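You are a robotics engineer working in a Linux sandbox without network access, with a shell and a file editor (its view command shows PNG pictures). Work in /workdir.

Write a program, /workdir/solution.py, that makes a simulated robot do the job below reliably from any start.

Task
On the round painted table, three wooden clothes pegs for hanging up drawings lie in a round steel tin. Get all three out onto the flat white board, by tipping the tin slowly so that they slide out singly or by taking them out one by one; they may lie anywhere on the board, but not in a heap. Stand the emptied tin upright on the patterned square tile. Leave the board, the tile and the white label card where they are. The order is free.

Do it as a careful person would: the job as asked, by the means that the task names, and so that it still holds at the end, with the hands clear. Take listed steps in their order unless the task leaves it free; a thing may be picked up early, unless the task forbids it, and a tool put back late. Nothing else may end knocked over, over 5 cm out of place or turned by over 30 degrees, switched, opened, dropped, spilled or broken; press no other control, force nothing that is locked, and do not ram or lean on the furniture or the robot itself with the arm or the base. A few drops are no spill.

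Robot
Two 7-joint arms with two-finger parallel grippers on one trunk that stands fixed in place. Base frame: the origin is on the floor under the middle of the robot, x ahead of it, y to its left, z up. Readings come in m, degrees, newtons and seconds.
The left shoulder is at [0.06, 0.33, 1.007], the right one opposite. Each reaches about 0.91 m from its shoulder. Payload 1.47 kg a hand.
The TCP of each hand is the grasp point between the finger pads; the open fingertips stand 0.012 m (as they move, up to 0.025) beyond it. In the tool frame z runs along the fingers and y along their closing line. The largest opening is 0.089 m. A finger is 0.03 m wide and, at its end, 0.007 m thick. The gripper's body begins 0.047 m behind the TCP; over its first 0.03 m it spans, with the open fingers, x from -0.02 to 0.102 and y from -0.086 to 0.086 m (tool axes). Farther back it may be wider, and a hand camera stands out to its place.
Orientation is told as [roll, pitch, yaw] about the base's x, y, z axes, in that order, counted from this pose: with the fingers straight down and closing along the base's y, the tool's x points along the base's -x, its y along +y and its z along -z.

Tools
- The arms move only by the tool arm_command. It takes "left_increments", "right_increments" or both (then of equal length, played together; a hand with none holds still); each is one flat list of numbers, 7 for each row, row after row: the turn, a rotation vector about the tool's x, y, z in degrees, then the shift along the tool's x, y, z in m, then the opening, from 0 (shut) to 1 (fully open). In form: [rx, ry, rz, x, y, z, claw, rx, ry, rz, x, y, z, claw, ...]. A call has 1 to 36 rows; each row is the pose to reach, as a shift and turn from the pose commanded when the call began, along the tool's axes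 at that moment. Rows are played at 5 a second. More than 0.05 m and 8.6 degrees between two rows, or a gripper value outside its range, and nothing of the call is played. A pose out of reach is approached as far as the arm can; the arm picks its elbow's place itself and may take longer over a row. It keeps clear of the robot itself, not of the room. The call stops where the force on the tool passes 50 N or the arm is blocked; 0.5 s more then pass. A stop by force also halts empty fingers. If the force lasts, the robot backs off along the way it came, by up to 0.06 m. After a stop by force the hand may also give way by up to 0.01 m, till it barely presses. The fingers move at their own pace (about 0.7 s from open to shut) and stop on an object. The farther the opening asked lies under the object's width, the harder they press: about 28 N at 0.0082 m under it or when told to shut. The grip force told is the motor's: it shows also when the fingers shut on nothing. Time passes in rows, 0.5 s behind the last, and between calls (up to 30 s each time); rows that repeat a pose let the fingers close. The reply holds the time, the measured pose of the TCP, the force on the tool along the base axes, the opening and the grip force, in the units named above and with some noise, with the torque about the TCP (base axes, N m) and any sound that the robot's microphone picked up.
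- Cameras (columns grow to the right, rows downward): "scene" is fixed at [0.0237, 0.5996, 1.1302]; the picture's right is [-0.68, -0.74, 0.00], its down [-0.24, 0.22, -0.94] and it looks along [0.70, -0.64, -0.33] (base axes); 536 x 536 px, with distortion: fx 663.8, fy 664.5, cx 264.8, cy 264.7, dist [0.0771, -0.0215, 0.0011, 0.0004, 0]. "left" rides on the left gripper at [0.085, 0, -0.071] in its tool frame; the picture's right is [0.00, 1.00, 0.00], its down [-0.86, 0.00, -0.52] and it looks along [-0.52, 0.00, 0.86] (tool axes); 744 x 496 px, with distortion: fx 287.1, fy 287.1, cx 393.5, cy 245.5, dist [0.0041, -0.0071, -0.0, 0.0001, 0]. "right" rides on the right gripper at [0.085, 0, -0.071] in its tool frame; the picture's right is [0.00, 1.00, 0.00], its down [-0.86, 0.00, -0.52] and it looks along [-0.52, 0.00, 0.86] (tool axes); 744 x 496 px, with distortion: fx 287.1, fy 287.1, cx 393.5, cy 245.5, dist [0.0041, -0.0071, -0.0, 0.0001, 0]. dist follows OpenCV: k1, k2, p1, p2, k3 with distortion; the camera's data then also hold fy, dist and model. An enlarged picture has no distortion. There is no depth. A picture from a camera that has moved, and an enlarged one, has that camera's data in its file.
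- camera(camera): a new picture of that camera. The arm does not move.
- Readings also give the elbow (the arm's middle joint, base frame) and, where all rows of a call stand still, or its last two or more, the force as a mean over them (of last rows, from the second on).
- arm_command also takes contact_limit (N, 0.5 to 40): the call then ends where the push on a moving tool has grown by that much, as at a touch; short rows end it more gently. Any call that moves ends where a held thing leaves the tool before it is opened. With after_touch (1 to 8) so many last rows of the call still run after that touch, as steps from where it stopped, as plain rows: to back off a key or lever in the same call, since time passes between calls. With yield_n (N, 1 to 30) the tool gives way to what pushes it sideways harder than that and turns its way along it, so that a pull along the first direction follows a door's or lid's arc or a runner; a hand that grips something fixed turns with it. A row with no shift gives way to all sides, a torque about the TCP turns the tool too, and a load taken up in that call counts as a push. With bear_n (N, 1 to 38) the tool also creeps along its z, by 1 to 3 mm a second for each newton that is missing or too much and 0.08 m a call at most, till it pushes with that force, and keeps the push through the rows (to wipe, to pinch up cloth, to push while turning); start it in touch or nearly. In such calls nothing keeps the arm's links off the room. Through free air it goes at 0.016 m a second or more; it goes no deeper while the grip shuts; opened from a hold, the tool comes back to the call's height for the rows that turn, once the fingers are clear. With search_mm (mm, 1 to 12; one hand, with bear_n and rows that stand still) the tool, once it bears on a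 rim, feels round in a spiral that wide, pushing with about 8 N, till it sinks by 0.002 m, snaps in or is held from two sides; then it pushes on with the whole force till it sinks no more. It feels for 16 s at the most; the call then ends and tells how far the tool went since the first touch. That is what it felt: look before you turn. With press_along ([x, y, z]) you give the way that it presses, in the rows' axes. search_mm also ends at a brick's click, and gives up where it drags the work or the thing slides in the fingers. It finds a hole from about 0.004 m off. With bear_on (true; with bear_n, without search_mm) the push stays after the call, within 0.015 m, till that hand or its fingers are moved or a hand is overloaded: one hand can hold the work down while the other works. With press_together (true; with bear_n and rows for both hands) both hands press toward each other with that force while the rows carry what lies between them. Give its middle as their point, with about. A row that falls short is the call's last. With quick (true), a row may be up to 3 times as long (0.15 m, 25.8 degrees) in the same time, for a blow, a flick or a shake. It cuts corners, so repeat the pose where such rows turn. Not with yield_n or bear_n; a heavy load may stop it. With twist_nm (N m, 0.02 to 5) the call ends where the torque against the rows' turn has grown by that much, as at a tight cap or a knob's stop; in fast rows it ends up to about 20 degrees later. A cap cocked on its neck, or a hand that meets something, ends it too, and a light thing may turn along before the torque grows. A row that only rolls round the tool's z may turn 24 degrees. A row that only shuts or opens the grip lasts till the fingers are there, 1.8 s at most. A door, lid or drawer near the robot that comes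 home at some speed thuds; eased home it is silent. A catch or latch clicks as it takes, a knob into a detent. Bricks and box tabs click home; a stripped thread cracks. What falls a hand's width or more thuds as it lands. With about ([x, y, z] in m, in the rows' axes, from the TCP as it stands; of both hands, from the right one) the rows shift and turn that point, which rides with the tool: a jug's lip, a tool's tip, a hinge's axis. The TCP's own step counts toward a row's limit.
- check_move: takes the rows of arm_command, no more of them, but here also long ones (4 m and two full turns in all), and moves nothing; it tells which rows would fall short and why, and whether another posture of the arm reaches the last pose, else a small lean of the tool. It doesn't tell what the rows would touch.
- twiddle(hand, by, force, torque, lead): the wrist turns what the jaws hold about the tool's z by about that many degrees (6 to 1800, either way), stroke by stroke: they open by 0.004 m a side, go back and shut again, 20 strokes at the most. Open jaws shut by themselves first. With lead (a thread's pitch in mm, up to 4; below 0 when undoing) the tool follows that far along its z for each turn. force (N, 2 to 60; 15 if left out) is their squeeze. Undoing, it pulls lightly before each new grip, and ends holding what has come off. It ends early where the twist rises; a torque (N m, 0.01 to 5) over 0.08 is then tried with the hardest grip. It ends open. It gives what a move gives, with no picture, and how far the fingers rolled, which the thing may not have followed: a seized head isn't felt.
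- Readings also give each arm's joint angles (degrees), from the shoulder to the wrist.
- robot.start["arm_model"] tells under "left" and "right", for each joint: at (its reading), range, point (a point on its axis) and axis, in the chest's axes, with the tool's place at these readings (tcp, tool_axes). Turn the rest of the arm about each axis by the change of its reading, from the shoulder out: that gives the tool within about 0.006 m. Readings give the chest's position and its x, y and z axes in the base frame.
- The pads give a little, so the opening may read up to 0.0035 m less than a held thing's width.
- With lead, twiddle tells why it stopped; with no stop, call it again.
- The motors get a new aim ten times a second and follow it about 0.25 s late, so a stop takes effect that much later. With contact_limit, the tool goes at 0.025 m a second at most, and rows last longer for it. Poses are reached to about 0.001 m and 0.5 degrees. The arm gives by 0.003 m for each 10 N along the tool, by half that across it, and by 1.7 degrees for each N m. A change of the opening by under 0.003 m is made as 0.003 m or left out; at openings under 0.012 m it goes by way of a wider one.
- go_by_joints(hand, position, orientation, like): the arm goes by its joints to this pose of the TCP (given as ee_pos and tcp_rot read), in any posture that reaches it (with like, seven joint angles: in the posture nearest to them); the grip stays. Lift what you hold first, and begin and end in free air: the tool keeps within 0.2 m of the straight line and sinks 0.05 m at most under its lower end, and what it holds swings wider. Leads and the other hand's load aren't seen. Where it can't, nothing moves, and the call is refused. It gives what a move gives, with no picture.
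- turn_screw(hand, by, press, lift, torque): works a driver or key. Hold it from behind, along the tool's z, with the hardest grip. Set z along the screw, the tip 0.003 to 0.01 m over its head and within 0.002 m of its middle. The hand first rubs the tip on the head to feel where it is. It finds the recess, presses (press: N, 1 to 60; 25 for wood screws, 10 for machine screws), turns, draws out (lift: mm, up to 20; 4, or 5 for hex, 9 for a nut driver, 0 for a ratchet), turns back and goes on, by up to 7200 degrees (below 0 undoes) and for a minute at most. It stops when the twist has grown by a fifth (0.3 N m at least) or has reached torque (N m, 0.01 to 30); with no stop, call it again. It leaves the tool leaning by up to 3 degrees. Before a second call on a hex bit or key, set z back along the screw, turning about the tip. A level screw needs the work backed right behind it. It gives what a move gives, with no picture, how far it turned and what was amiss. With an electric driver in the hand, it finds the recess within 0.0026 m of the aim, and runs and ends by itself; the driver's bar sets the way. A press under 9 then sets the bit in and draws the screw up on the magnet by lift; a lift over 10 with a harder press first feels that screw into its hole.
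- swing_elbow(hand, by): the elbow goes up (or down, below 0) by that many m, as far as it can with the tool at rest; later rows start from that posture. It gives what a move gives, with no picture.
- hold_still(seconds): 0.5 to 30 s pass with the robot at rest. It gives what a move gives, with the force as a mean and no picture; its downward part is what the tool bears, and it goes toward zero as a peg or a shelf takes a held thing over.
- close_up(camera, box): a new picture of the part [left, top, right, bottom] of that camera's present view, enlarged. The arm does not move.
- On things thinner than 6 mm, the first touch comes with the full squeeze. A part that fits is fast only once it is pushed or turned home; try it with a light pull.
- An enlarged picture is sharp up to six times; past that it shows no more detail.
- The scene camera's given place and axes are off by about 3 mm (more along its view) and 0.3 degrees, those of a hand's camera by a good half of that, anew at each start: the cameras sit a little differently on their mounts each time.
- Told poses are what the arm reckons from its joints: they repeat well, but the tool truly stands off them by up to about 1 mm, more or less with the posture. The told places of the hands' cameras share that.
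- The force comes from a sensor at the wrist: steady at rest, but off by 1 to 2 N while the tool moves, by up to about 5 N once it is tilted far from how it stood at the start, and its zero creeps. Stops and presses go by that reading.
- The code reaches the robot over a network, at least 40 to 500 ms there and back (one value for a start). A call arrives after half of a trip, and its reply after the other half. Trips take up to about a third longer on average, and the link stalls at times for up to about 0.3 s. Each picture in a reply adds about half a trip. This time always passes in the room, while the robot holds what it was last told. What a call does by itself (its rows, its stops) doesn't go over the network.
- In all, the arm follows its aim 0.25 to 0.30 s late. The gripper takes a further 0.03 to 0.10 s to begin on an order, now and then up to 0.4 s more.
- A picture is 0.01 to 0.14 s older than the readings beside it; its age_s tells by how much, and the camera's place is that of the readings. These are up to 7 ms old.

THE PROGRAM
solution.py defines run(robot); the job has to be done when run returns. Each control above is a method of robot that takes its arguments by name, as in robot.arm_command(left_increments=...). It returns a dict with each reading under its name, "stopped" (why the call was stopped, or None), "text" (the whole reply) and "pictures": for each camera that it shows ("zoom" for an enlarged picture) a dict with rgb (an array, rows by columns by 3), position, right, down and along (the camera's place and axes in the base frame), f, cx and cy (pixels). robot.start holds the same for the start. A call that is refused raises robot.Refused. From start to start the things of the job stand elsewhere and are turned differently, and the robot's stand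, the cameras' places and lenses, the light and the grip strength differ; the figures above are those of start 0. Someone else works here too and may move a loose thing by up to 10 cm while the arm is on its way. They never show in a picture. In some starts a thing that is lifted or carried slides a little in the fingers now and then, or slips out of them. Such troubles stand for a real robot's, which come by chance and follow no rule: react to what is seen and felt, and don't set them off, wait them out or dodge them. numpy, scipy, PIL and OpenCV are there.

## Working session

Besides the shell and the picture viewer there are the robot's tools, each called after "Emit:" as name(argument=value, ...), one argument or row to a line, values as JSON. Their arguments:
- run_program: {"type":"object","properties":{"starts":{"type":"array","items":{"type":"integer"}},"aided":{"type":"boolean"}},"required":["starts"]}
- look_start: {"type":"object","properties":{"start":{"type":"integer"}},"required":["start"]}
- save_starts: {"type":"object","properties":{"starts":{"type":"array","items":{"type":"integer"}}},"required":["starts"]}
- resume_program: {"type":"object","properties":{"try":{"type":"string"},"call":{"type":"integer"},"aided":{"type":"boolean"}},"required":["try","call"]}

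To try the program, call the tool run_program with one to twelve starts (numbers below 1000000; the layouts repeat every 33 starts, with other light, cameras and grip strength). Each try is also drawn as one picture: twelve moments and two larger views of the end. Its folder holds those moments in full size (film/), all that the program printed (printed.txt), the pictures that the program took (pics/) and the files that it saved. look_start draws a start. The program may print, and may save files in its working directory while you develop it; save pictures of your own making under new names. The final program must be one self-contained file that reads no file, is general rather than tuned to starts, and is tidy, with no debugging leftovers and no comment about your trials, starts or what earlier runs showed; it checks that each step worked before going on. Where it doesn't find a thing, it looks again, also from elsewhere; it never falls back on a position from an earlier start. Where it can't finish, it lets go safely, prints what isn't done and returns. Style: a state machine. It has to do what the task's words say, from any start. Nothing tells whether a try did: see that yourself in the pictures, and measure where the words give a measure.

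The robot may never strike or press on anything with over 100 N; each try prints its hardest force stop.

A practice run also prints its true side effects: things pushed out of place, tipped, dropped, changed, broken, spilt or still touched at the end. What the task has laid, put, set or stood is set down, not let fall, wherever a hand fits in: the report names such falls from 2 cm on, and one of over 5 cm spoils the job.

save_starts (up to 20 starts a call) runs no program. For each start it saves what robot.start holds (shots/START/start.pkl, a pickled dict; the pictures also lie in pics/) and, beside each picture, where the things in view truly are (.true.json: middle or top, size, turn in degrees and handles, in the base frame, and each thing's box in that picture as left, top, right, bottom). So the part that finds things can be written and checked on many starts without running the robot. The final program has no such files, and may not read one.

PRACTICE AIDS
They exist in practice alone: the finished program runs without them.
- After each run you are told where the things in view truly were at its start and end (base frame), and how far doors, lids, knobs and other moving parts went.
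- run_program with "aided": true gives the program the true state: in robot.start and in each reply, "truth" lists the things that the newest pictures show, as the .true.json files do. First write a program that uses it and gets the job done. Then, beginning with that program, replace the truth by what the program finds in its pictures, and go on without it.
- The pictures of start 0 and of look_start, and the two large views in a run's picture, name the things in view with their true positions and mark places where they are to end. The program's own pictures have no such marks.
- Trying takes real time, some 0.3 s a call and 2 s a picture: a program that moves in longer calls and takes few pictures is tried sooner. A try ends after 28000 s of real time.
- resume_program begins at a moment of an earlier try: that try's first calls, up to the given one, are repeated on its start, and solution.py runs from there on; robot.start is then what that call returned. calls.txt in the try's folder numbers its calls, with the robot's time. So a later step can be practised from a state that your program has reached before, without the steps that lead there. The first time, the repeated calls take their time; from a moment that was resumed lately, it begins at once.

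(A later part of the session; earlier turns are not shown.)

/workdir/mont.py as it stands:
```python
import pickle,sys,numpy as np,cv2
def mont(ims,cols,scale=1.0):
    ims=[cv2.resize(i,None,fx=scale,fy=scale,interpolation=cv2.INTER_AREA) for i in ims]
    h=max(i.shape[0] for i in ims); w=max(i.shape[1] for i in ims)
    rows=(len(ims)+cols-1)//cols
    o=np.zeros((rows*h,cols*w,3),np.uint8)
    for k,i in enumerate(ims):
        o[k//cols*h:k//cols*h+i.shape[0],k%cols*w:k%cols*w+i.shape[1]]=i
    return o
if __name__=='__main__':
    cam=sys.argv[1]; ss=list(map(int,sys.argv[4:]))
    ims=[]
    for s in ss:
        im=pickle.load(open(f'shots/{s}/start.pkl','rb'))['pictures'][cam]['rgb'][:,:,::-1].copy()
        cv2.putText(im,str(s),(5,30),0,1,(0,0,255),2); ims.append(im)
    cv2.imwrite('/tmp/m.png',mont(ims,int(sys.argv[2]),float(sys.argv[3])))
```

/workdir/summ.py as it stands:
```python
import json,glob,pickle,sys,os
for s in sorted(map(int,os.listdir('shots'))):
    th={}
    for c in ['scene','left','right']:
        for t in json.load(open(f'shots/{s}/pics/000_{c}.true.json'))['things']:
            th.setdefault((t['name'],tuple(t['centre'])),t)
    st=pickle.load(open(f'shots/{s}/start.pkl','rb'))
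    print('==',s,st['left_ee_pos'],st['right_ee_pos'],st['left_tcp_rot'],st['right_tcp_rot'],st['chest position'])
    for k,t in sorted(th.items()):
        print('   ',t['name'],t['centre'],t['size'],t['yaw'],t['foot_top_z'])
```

View /tmp/m_scene.png

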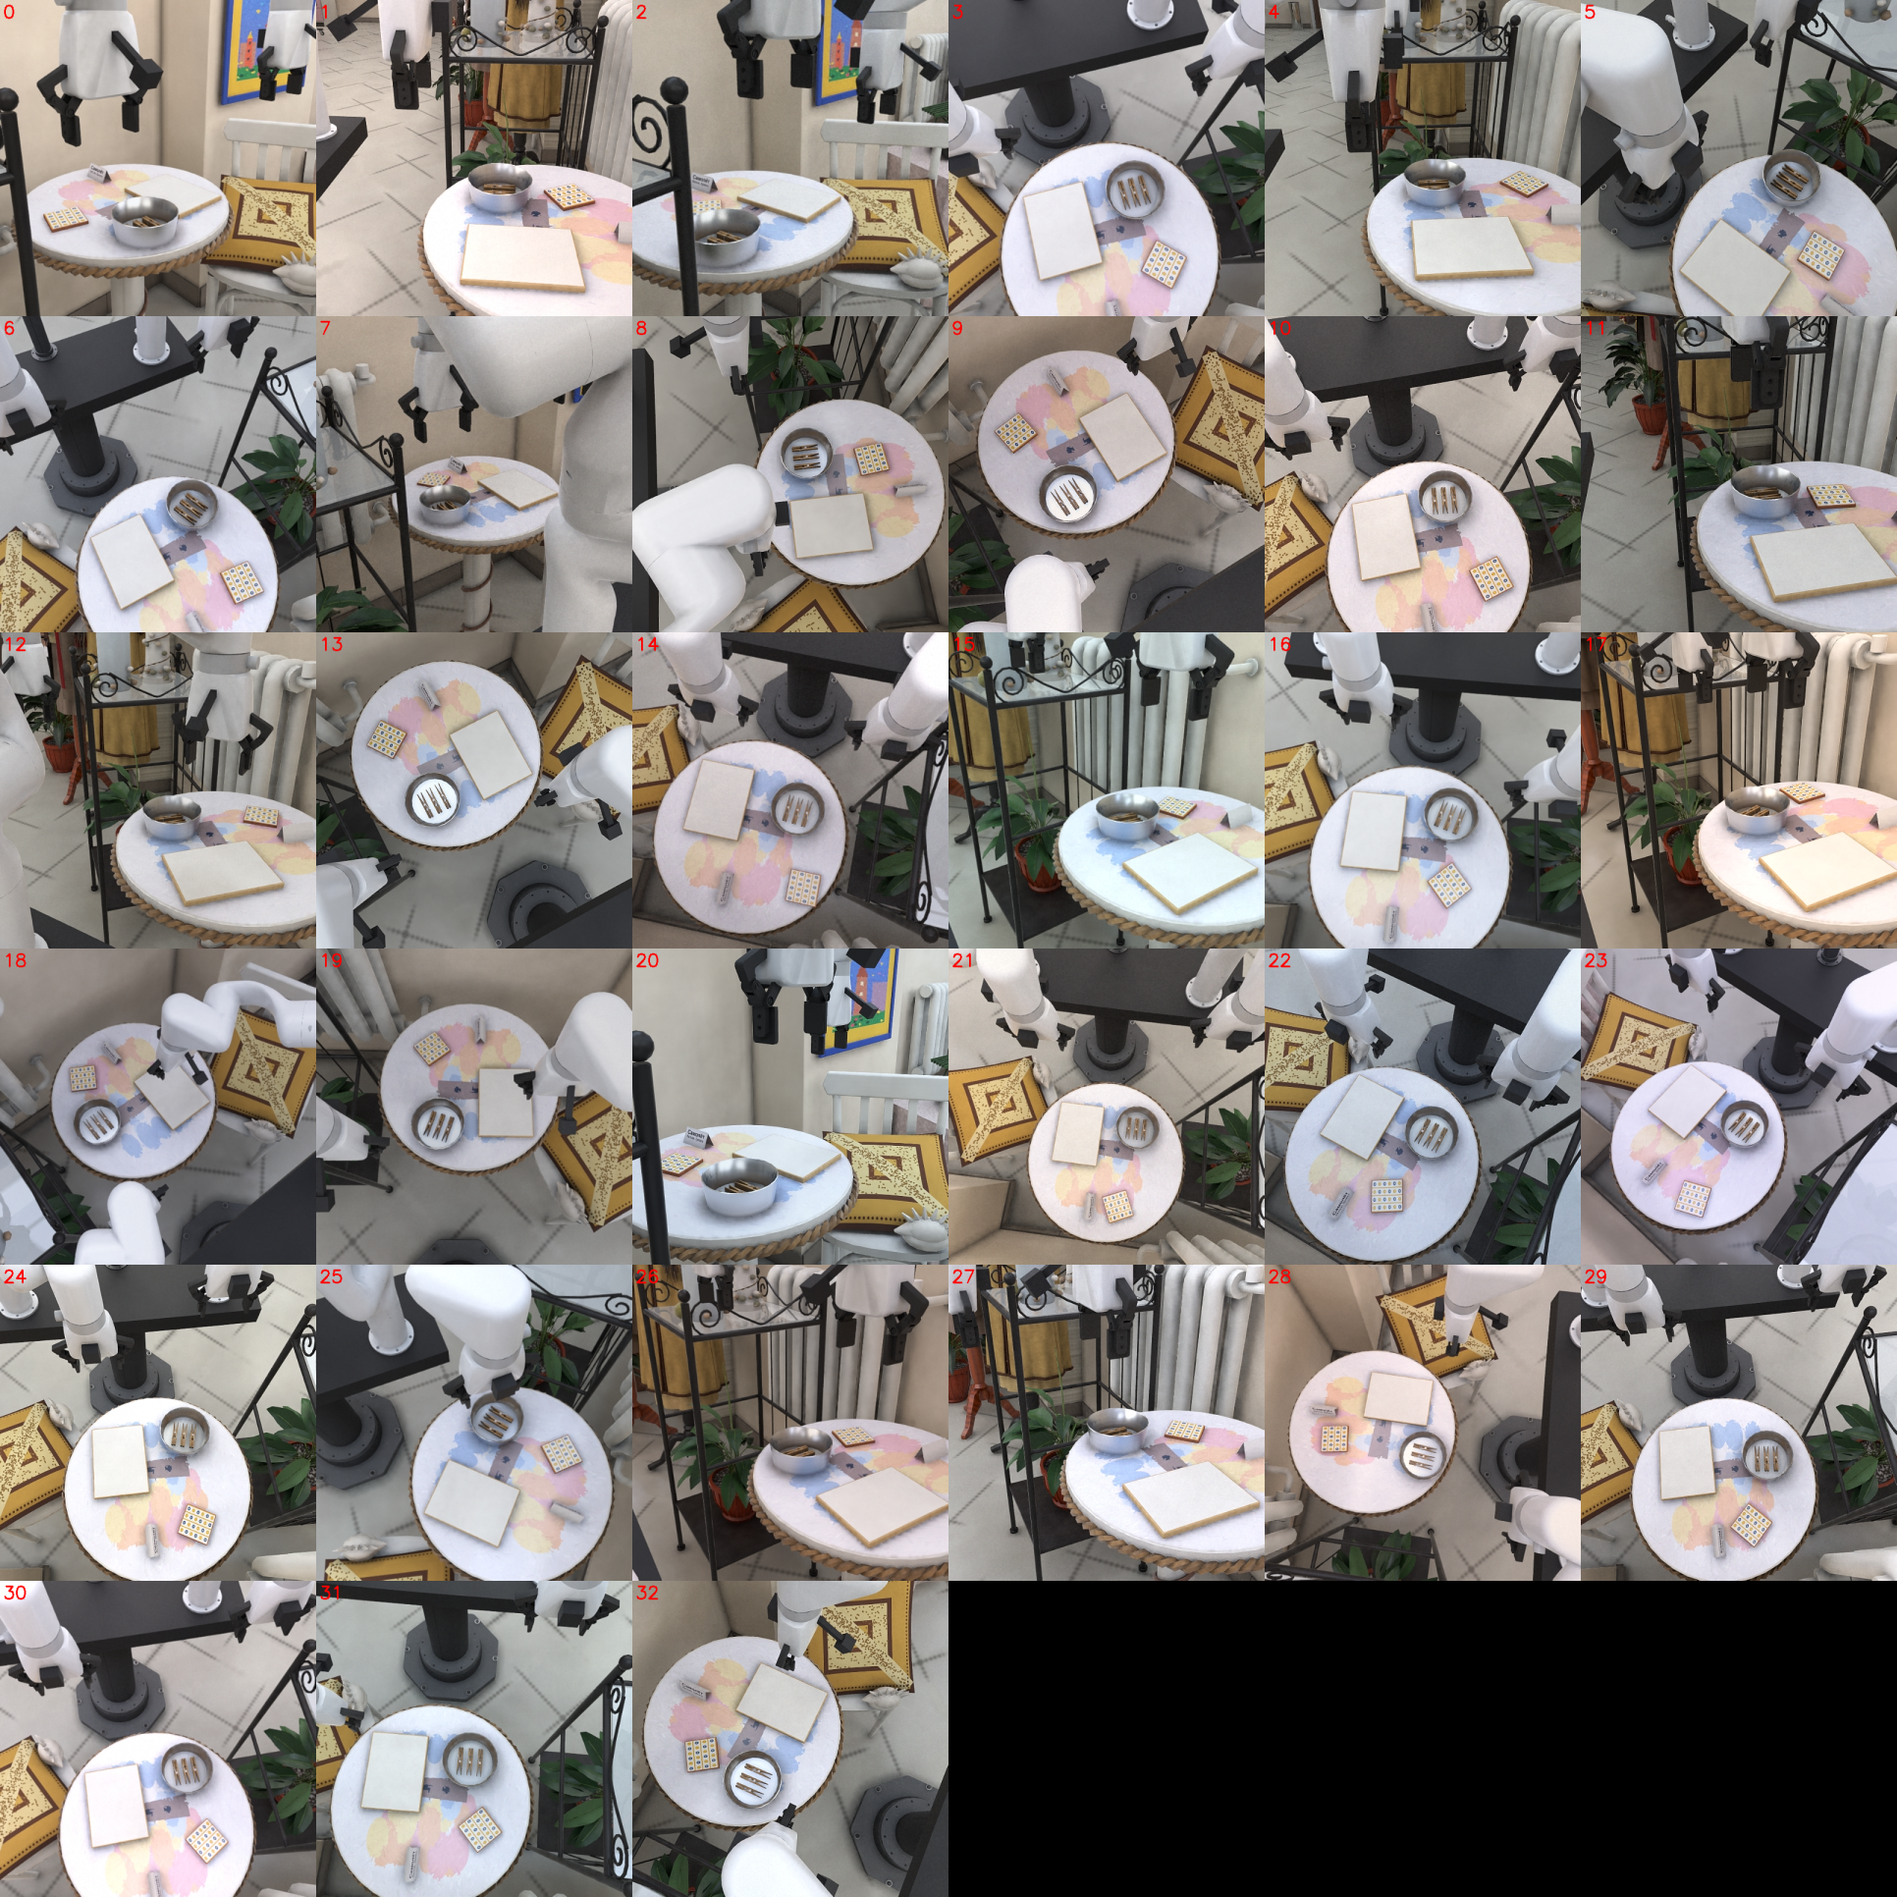

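View /tmp/m_left.png

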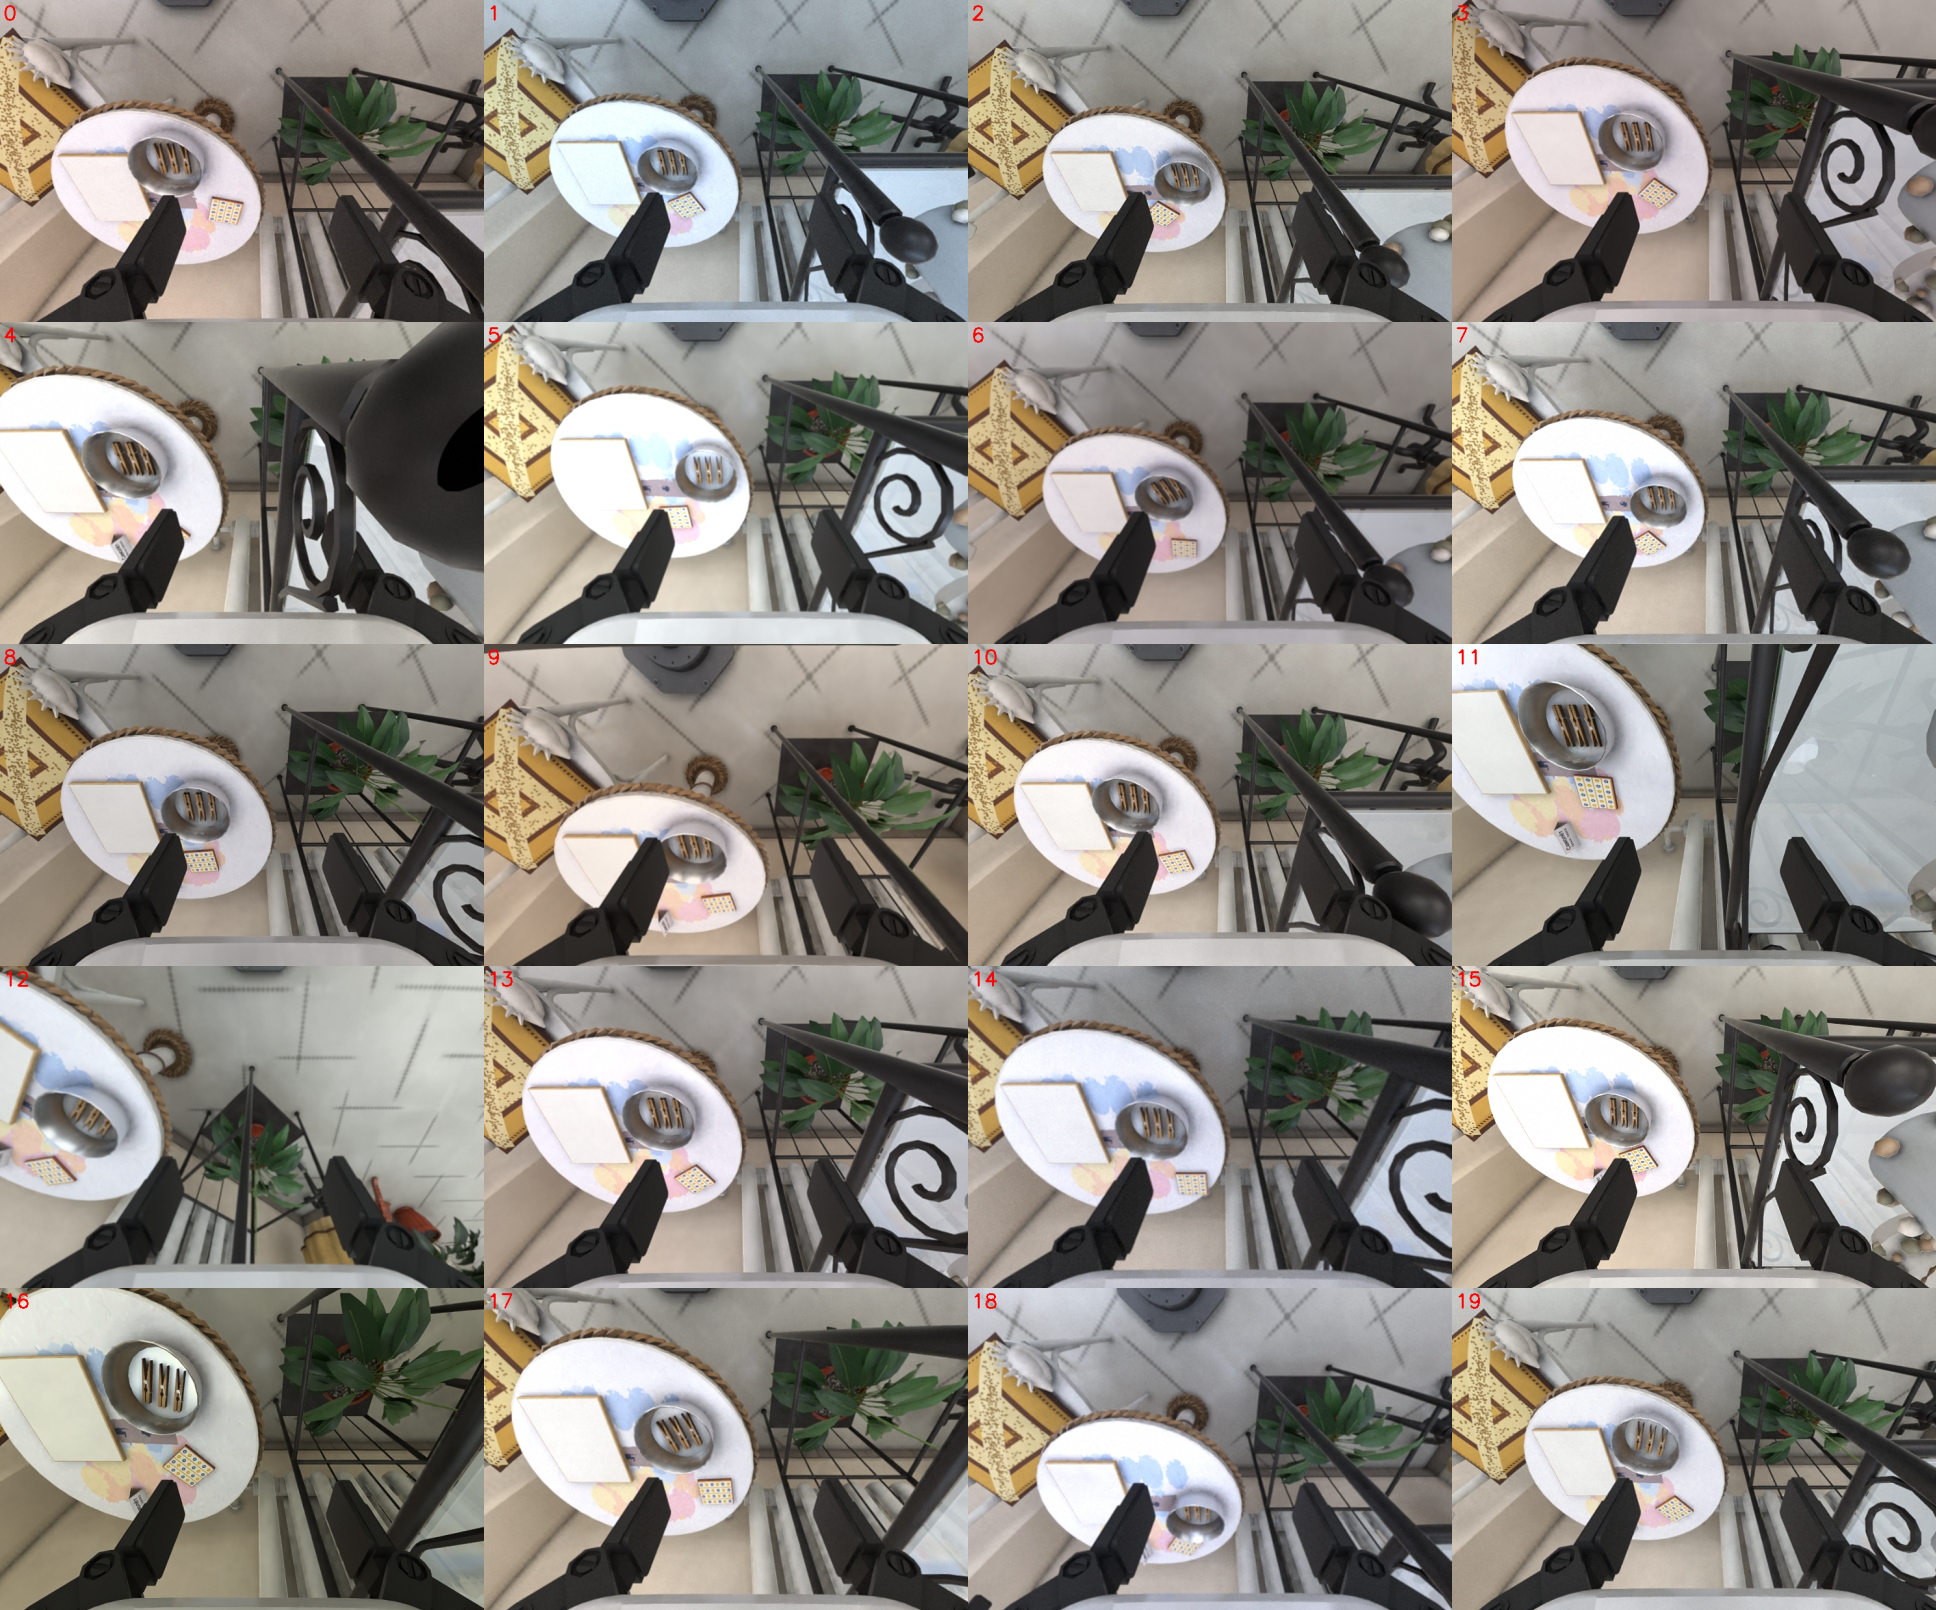

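```bash
cd /workdir; python3 mont.py right 5 0.5 $(seq 0 32); cp /tmp/m.png /tmp/m_right.png; python3 - <<'E'
import pickle,cv2,numpy as np
from mont import mont
def g(s,c): return pickle.load(open(f'shots/{s}/start.pkl','rb'))['pictures'][c]['rgb'][:,:,::-1]
ims=[cv2.resize(g(16,'left')[60:260,130:330],None,fx=3,fy=3,interpolation=cv2.INTER_CUBIC),cv2.resize(g(11,'left')[40:240,70:270],None,fx=3,fy=3,interpolation=cv2.INTER_CUBIC),cv2.resize(g(20,'scene')[300:500,80:280],None,fx=3,fy=3,interpolation=cv2.INTER_CUBIC),cv2.resize(g(32,'scene')[200:400,60:260],None,fx=3,fy=3,interpolation=cv2.INTER_CUBIC),g(25,'left'),g(25,'right')]
cv2.imwrite('/tmp/a.png',mont(ims,2))
E
```

```text
(no output)
```

View /tmp/m_right.png

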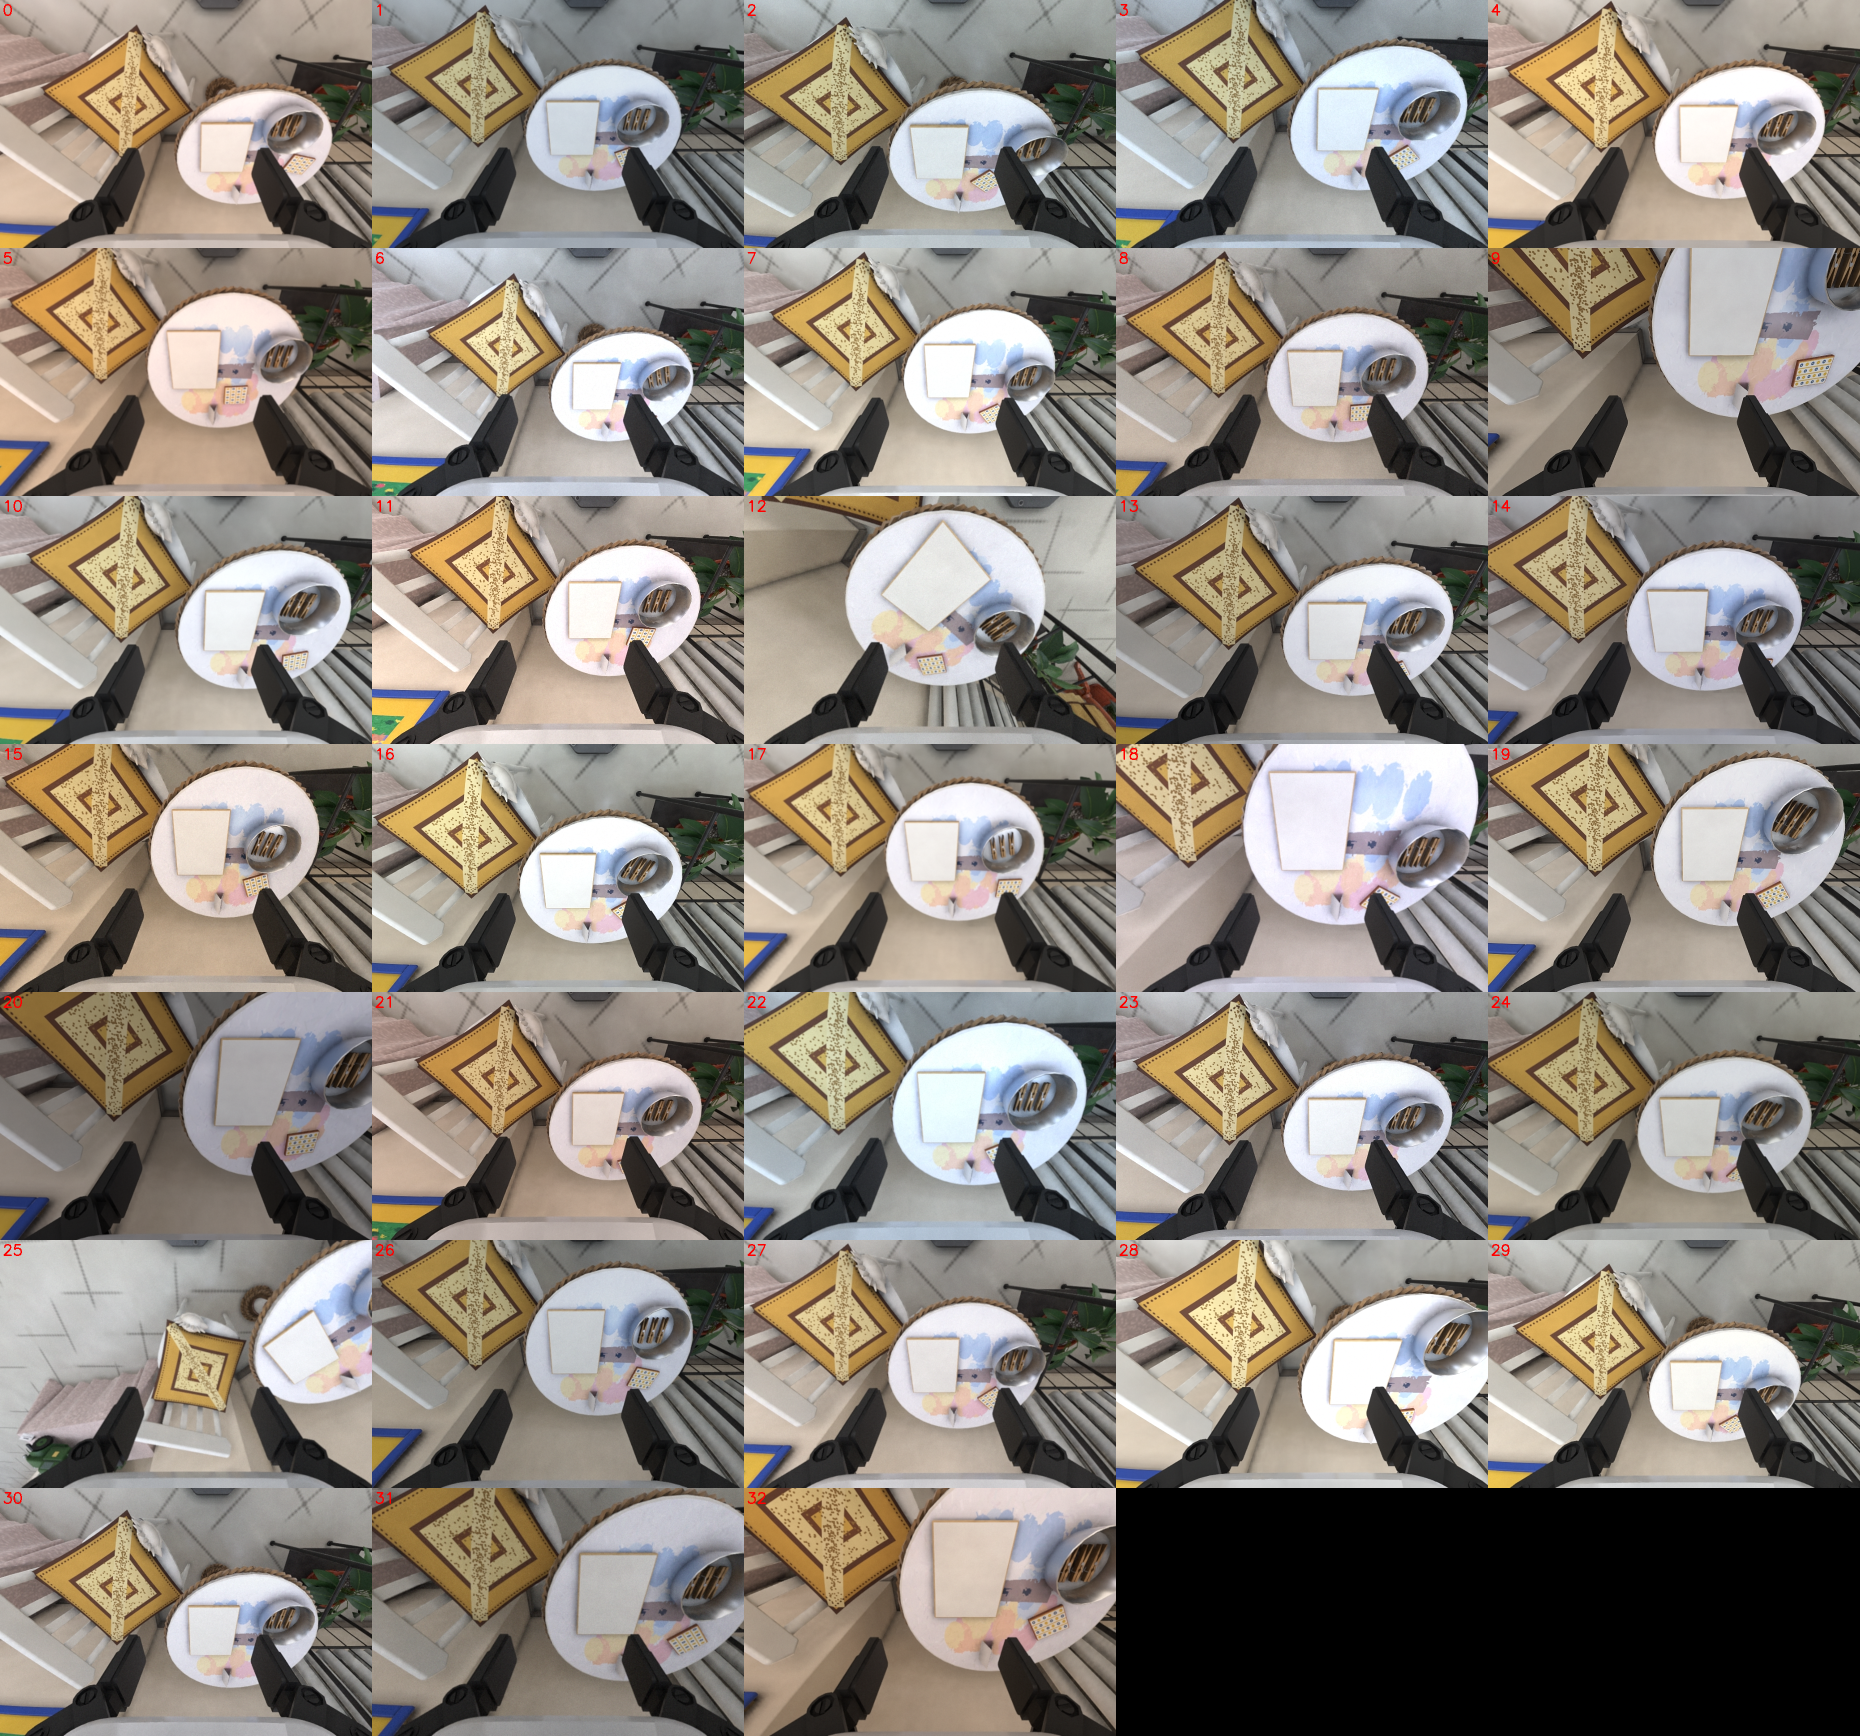

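View /tmp/a.png

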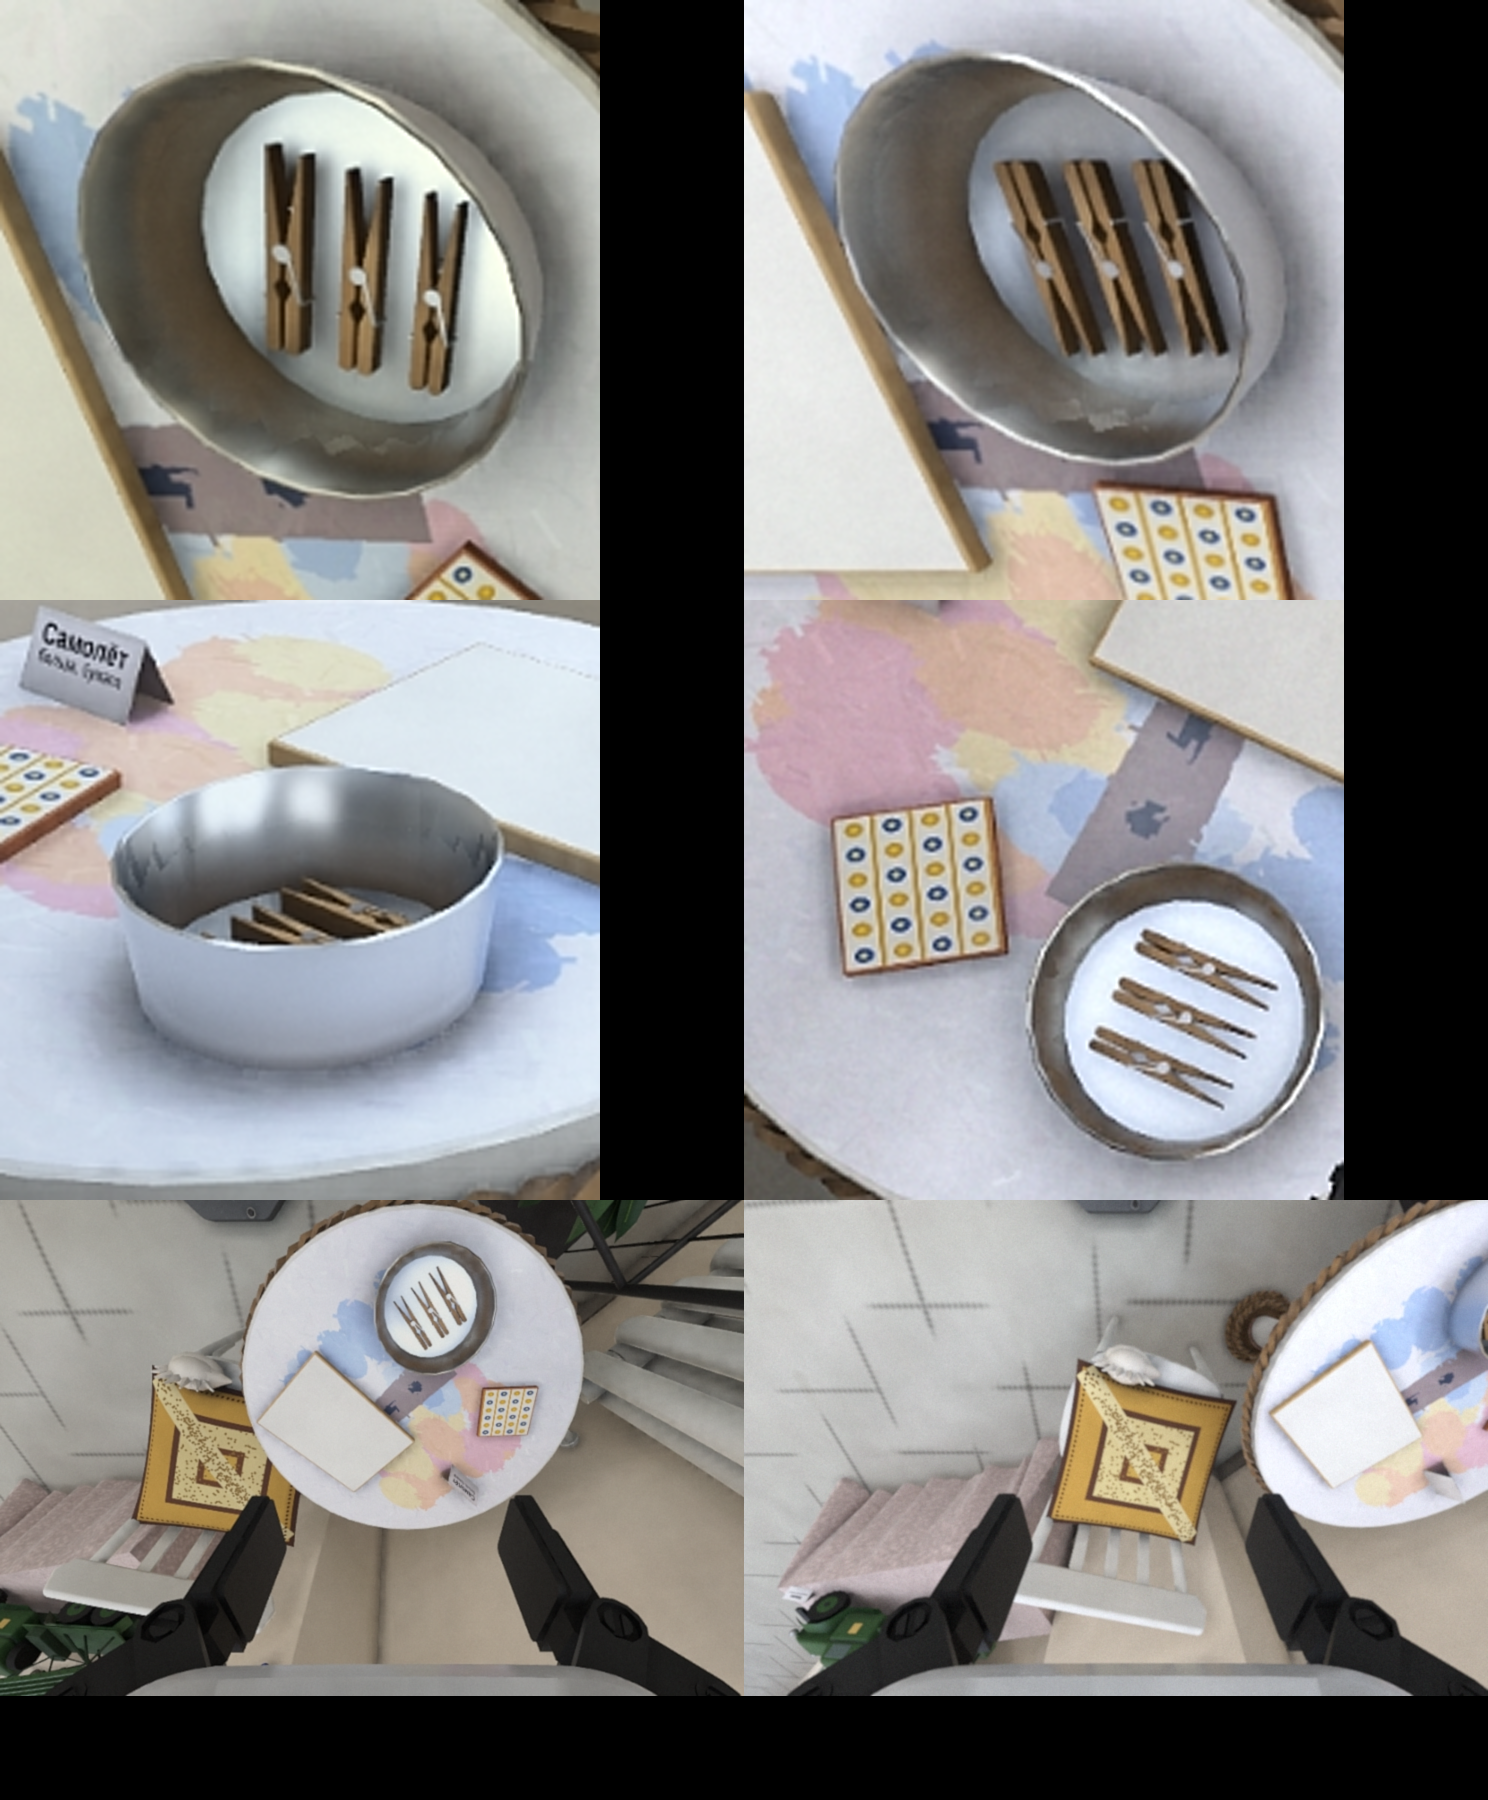

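```bash
cd /workdir; mkdir -p dev; mv summ.py mont.py dev/; cat > dev/common.py <<'E'
import pickle,json,numpy as np,cv2,os
from scipy.spatial.transform import Rotation as Rot
W='/workdir'
def start(s): return pickle.load(open(f'{W}/shots/{s}/start.pkl','rb'))
def truth(s):
    th={}
    for c in ['scene','left','right']:
        for t in json.load(open(f'{W}/shots/{s}/pics/000_{c}.true.json'))['things']:
            th.setdefault((t['name'],tuple(t['centre'])),t)
    o={}
    for (n,_),t in th.items(): o.setdefault(n,[]).append(t)
    return o
def table_frame(s):
    b=truth(s)['primed panel'][0]; a=np.radians(b['yaw']-180)
    R=np.array([[np.cos(a),-np.sin(a),0],[np.sin(a),np.cos(a),0],[0,0,1]])
    c=np.array([*b['centre'][:2],0])+R@np.array([.065,.1,0])
    return c,R
def proj(p,P):
    P=np.asarray(P,float)-p['position']
    z=P@np.array(p['along']); x=P@np.array(p['right'])/z; y=P@np.array(p['down'])/z
    k1,k2,p1,p2,k3=p.get('dist') or [0]*5
    r2=np.minimum(x*x+y*y,4); g=1+k1*r2+k2*r2*r2+k3*r2**3
    xd=x*g+2*p1*x*y+p2*(r2+2*x*x); yd=y*g+p1*(r2+2*y*y)+2*p2*x*y
    u=p['f']*xd+p['cx']; v=p.get('fy',p['f'])*yd+p['cy']
    return np.where(z>0.01,u,-1e4),np.where(z>0.01,v,-1e4)
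def ray(p,u,v):
    K=np.array([[p['f'],0,p['cx']],[0,p.get('fy',p['f']),p['cy']],[0,0,1]])
    x,y=cv2.undistortPoints(np.array([[[u,v]]],float),K,np.array(p.get('dist') or [0]*5,float))[0,0]
    d=x*np.array(p['right'])+y*np.array(p['down'])+np.array(p['along'])
    return np.array(p['position']),d/np.linalg.norm(d)
def ortho(p,c,half,res,z):
    g=np.arange(-half,half+1e-9,res)
    X,Y=np.meshgrid(c[0]+g,c[1]+g)
    u,v=proj(p,np.stack([X,Y,np.full_like(X,z)],-1))
    return cv2.remap(p['rgb'],u.astype('f4'),v.astype('f4'),cv2.INTER_LINEAR)
def mont(ims,cols,scale=1.0):
    ims=[cv2.resize(i,None,fx=scale,fy=scale,interpolation=cv2.INTER_AREA if scale<1 else cv2.INTER_CUBIC) for i in ims]
    ims=[np.dstack([i]*3) if i.ndim==2 else i for i in ims]
    h=max(i.shape[0] for i in ims); w=max(i.shape[1] for i in ims)
    rows=(len(ims)+cols-1)//cols
    o=np.zeros((rows*h,cols*w,3),np.uint8)
    for k,i in enumerate(ims):
        o[k//cols*h:k//cols*h+i.shape[0],k%cols*w:k%cols*w+i.shape[1]]=i
    return o
def save(path,rgb): cv2.imwrite(path,np.ascontiguousarray(rgb[:,:,::-1]))
def loadpic(path):
    p=json.load(open(path[:-4]+'.json')); p['rgb']=cv2.imread(path)[:,:,::-1].copy(); return p
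E
cd dev; python3 - <<'E'
from common import *
def tri(obs):
    A=np.zeros((3,3));b=np.zeros(3);L=[]
    for s,cam,u,v in obs:
        c,R=table_frame(s); o,d=ray(start(s)['pictures'][cam],u,v); o=R.T@(o-c); d=R.T@d
        M=np.eye(3)-np.outer(d,d);A+=M;b+=M@o;L.append((M,o))
    x=np.linalg.solve(A,b); return x.round(3),[round(np.linalg.norm(M@(x-o)),3) for M,o in L]
print('ball',tri([(1,'left',655,366),(7,'left',655,354),(15,'left',671,175),(2,'left',641,408),(10,'left',680,402),(0,'scene',12,168)]))
for s in range(33):
    c,R=table_frame(s); t=truth(s); st=start(s)
    f=lambda p:(R.T@(np.array(p)-c))[:2].round(3)
    d=lambda p,sg:round(float(np.hypot(p[0]-.06,p[1]-.33*sg)),2)
    tin=t['ultrasonic bath'][0]['centre'];til=t['painted tile'][0]['centre'];bo=t['primed panel'][0]['centre']
    print(s,c[:2].round(3),'tin',f(tin),'tile',f(til),'L',d(tin,1),d(til,1),d(bo,1),'R',d(tin,-1),d(til,-1),d(bo,-1),'lh',f(st['left_ee_pos']),st['left_joint angles'],st['left_elbow'])
ims=[start(s)['pictures']['scene']['rgb'] for s in (15,17,4)]
save('/tmp/a.png',mont(ims,3))
E
```

```text
Traceback (most recent call last):
  File "<stdin>", line 8, in <module>
  File "<stdin>", line 5, in tri
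  File "/workdir/dev/common.py", line 28, in ray
    x,y=cv2.undistortPoints(np.array([[[u,v]]],float),K,np.array(p.get('dist') or [0]*5,float))[0,0]
                                                                 ^^^^^^^^^^^^^^^^^^^^^^
ValueError: The truth value of an array with more than one element is ambiguous. Use a.any() or a.all()
```

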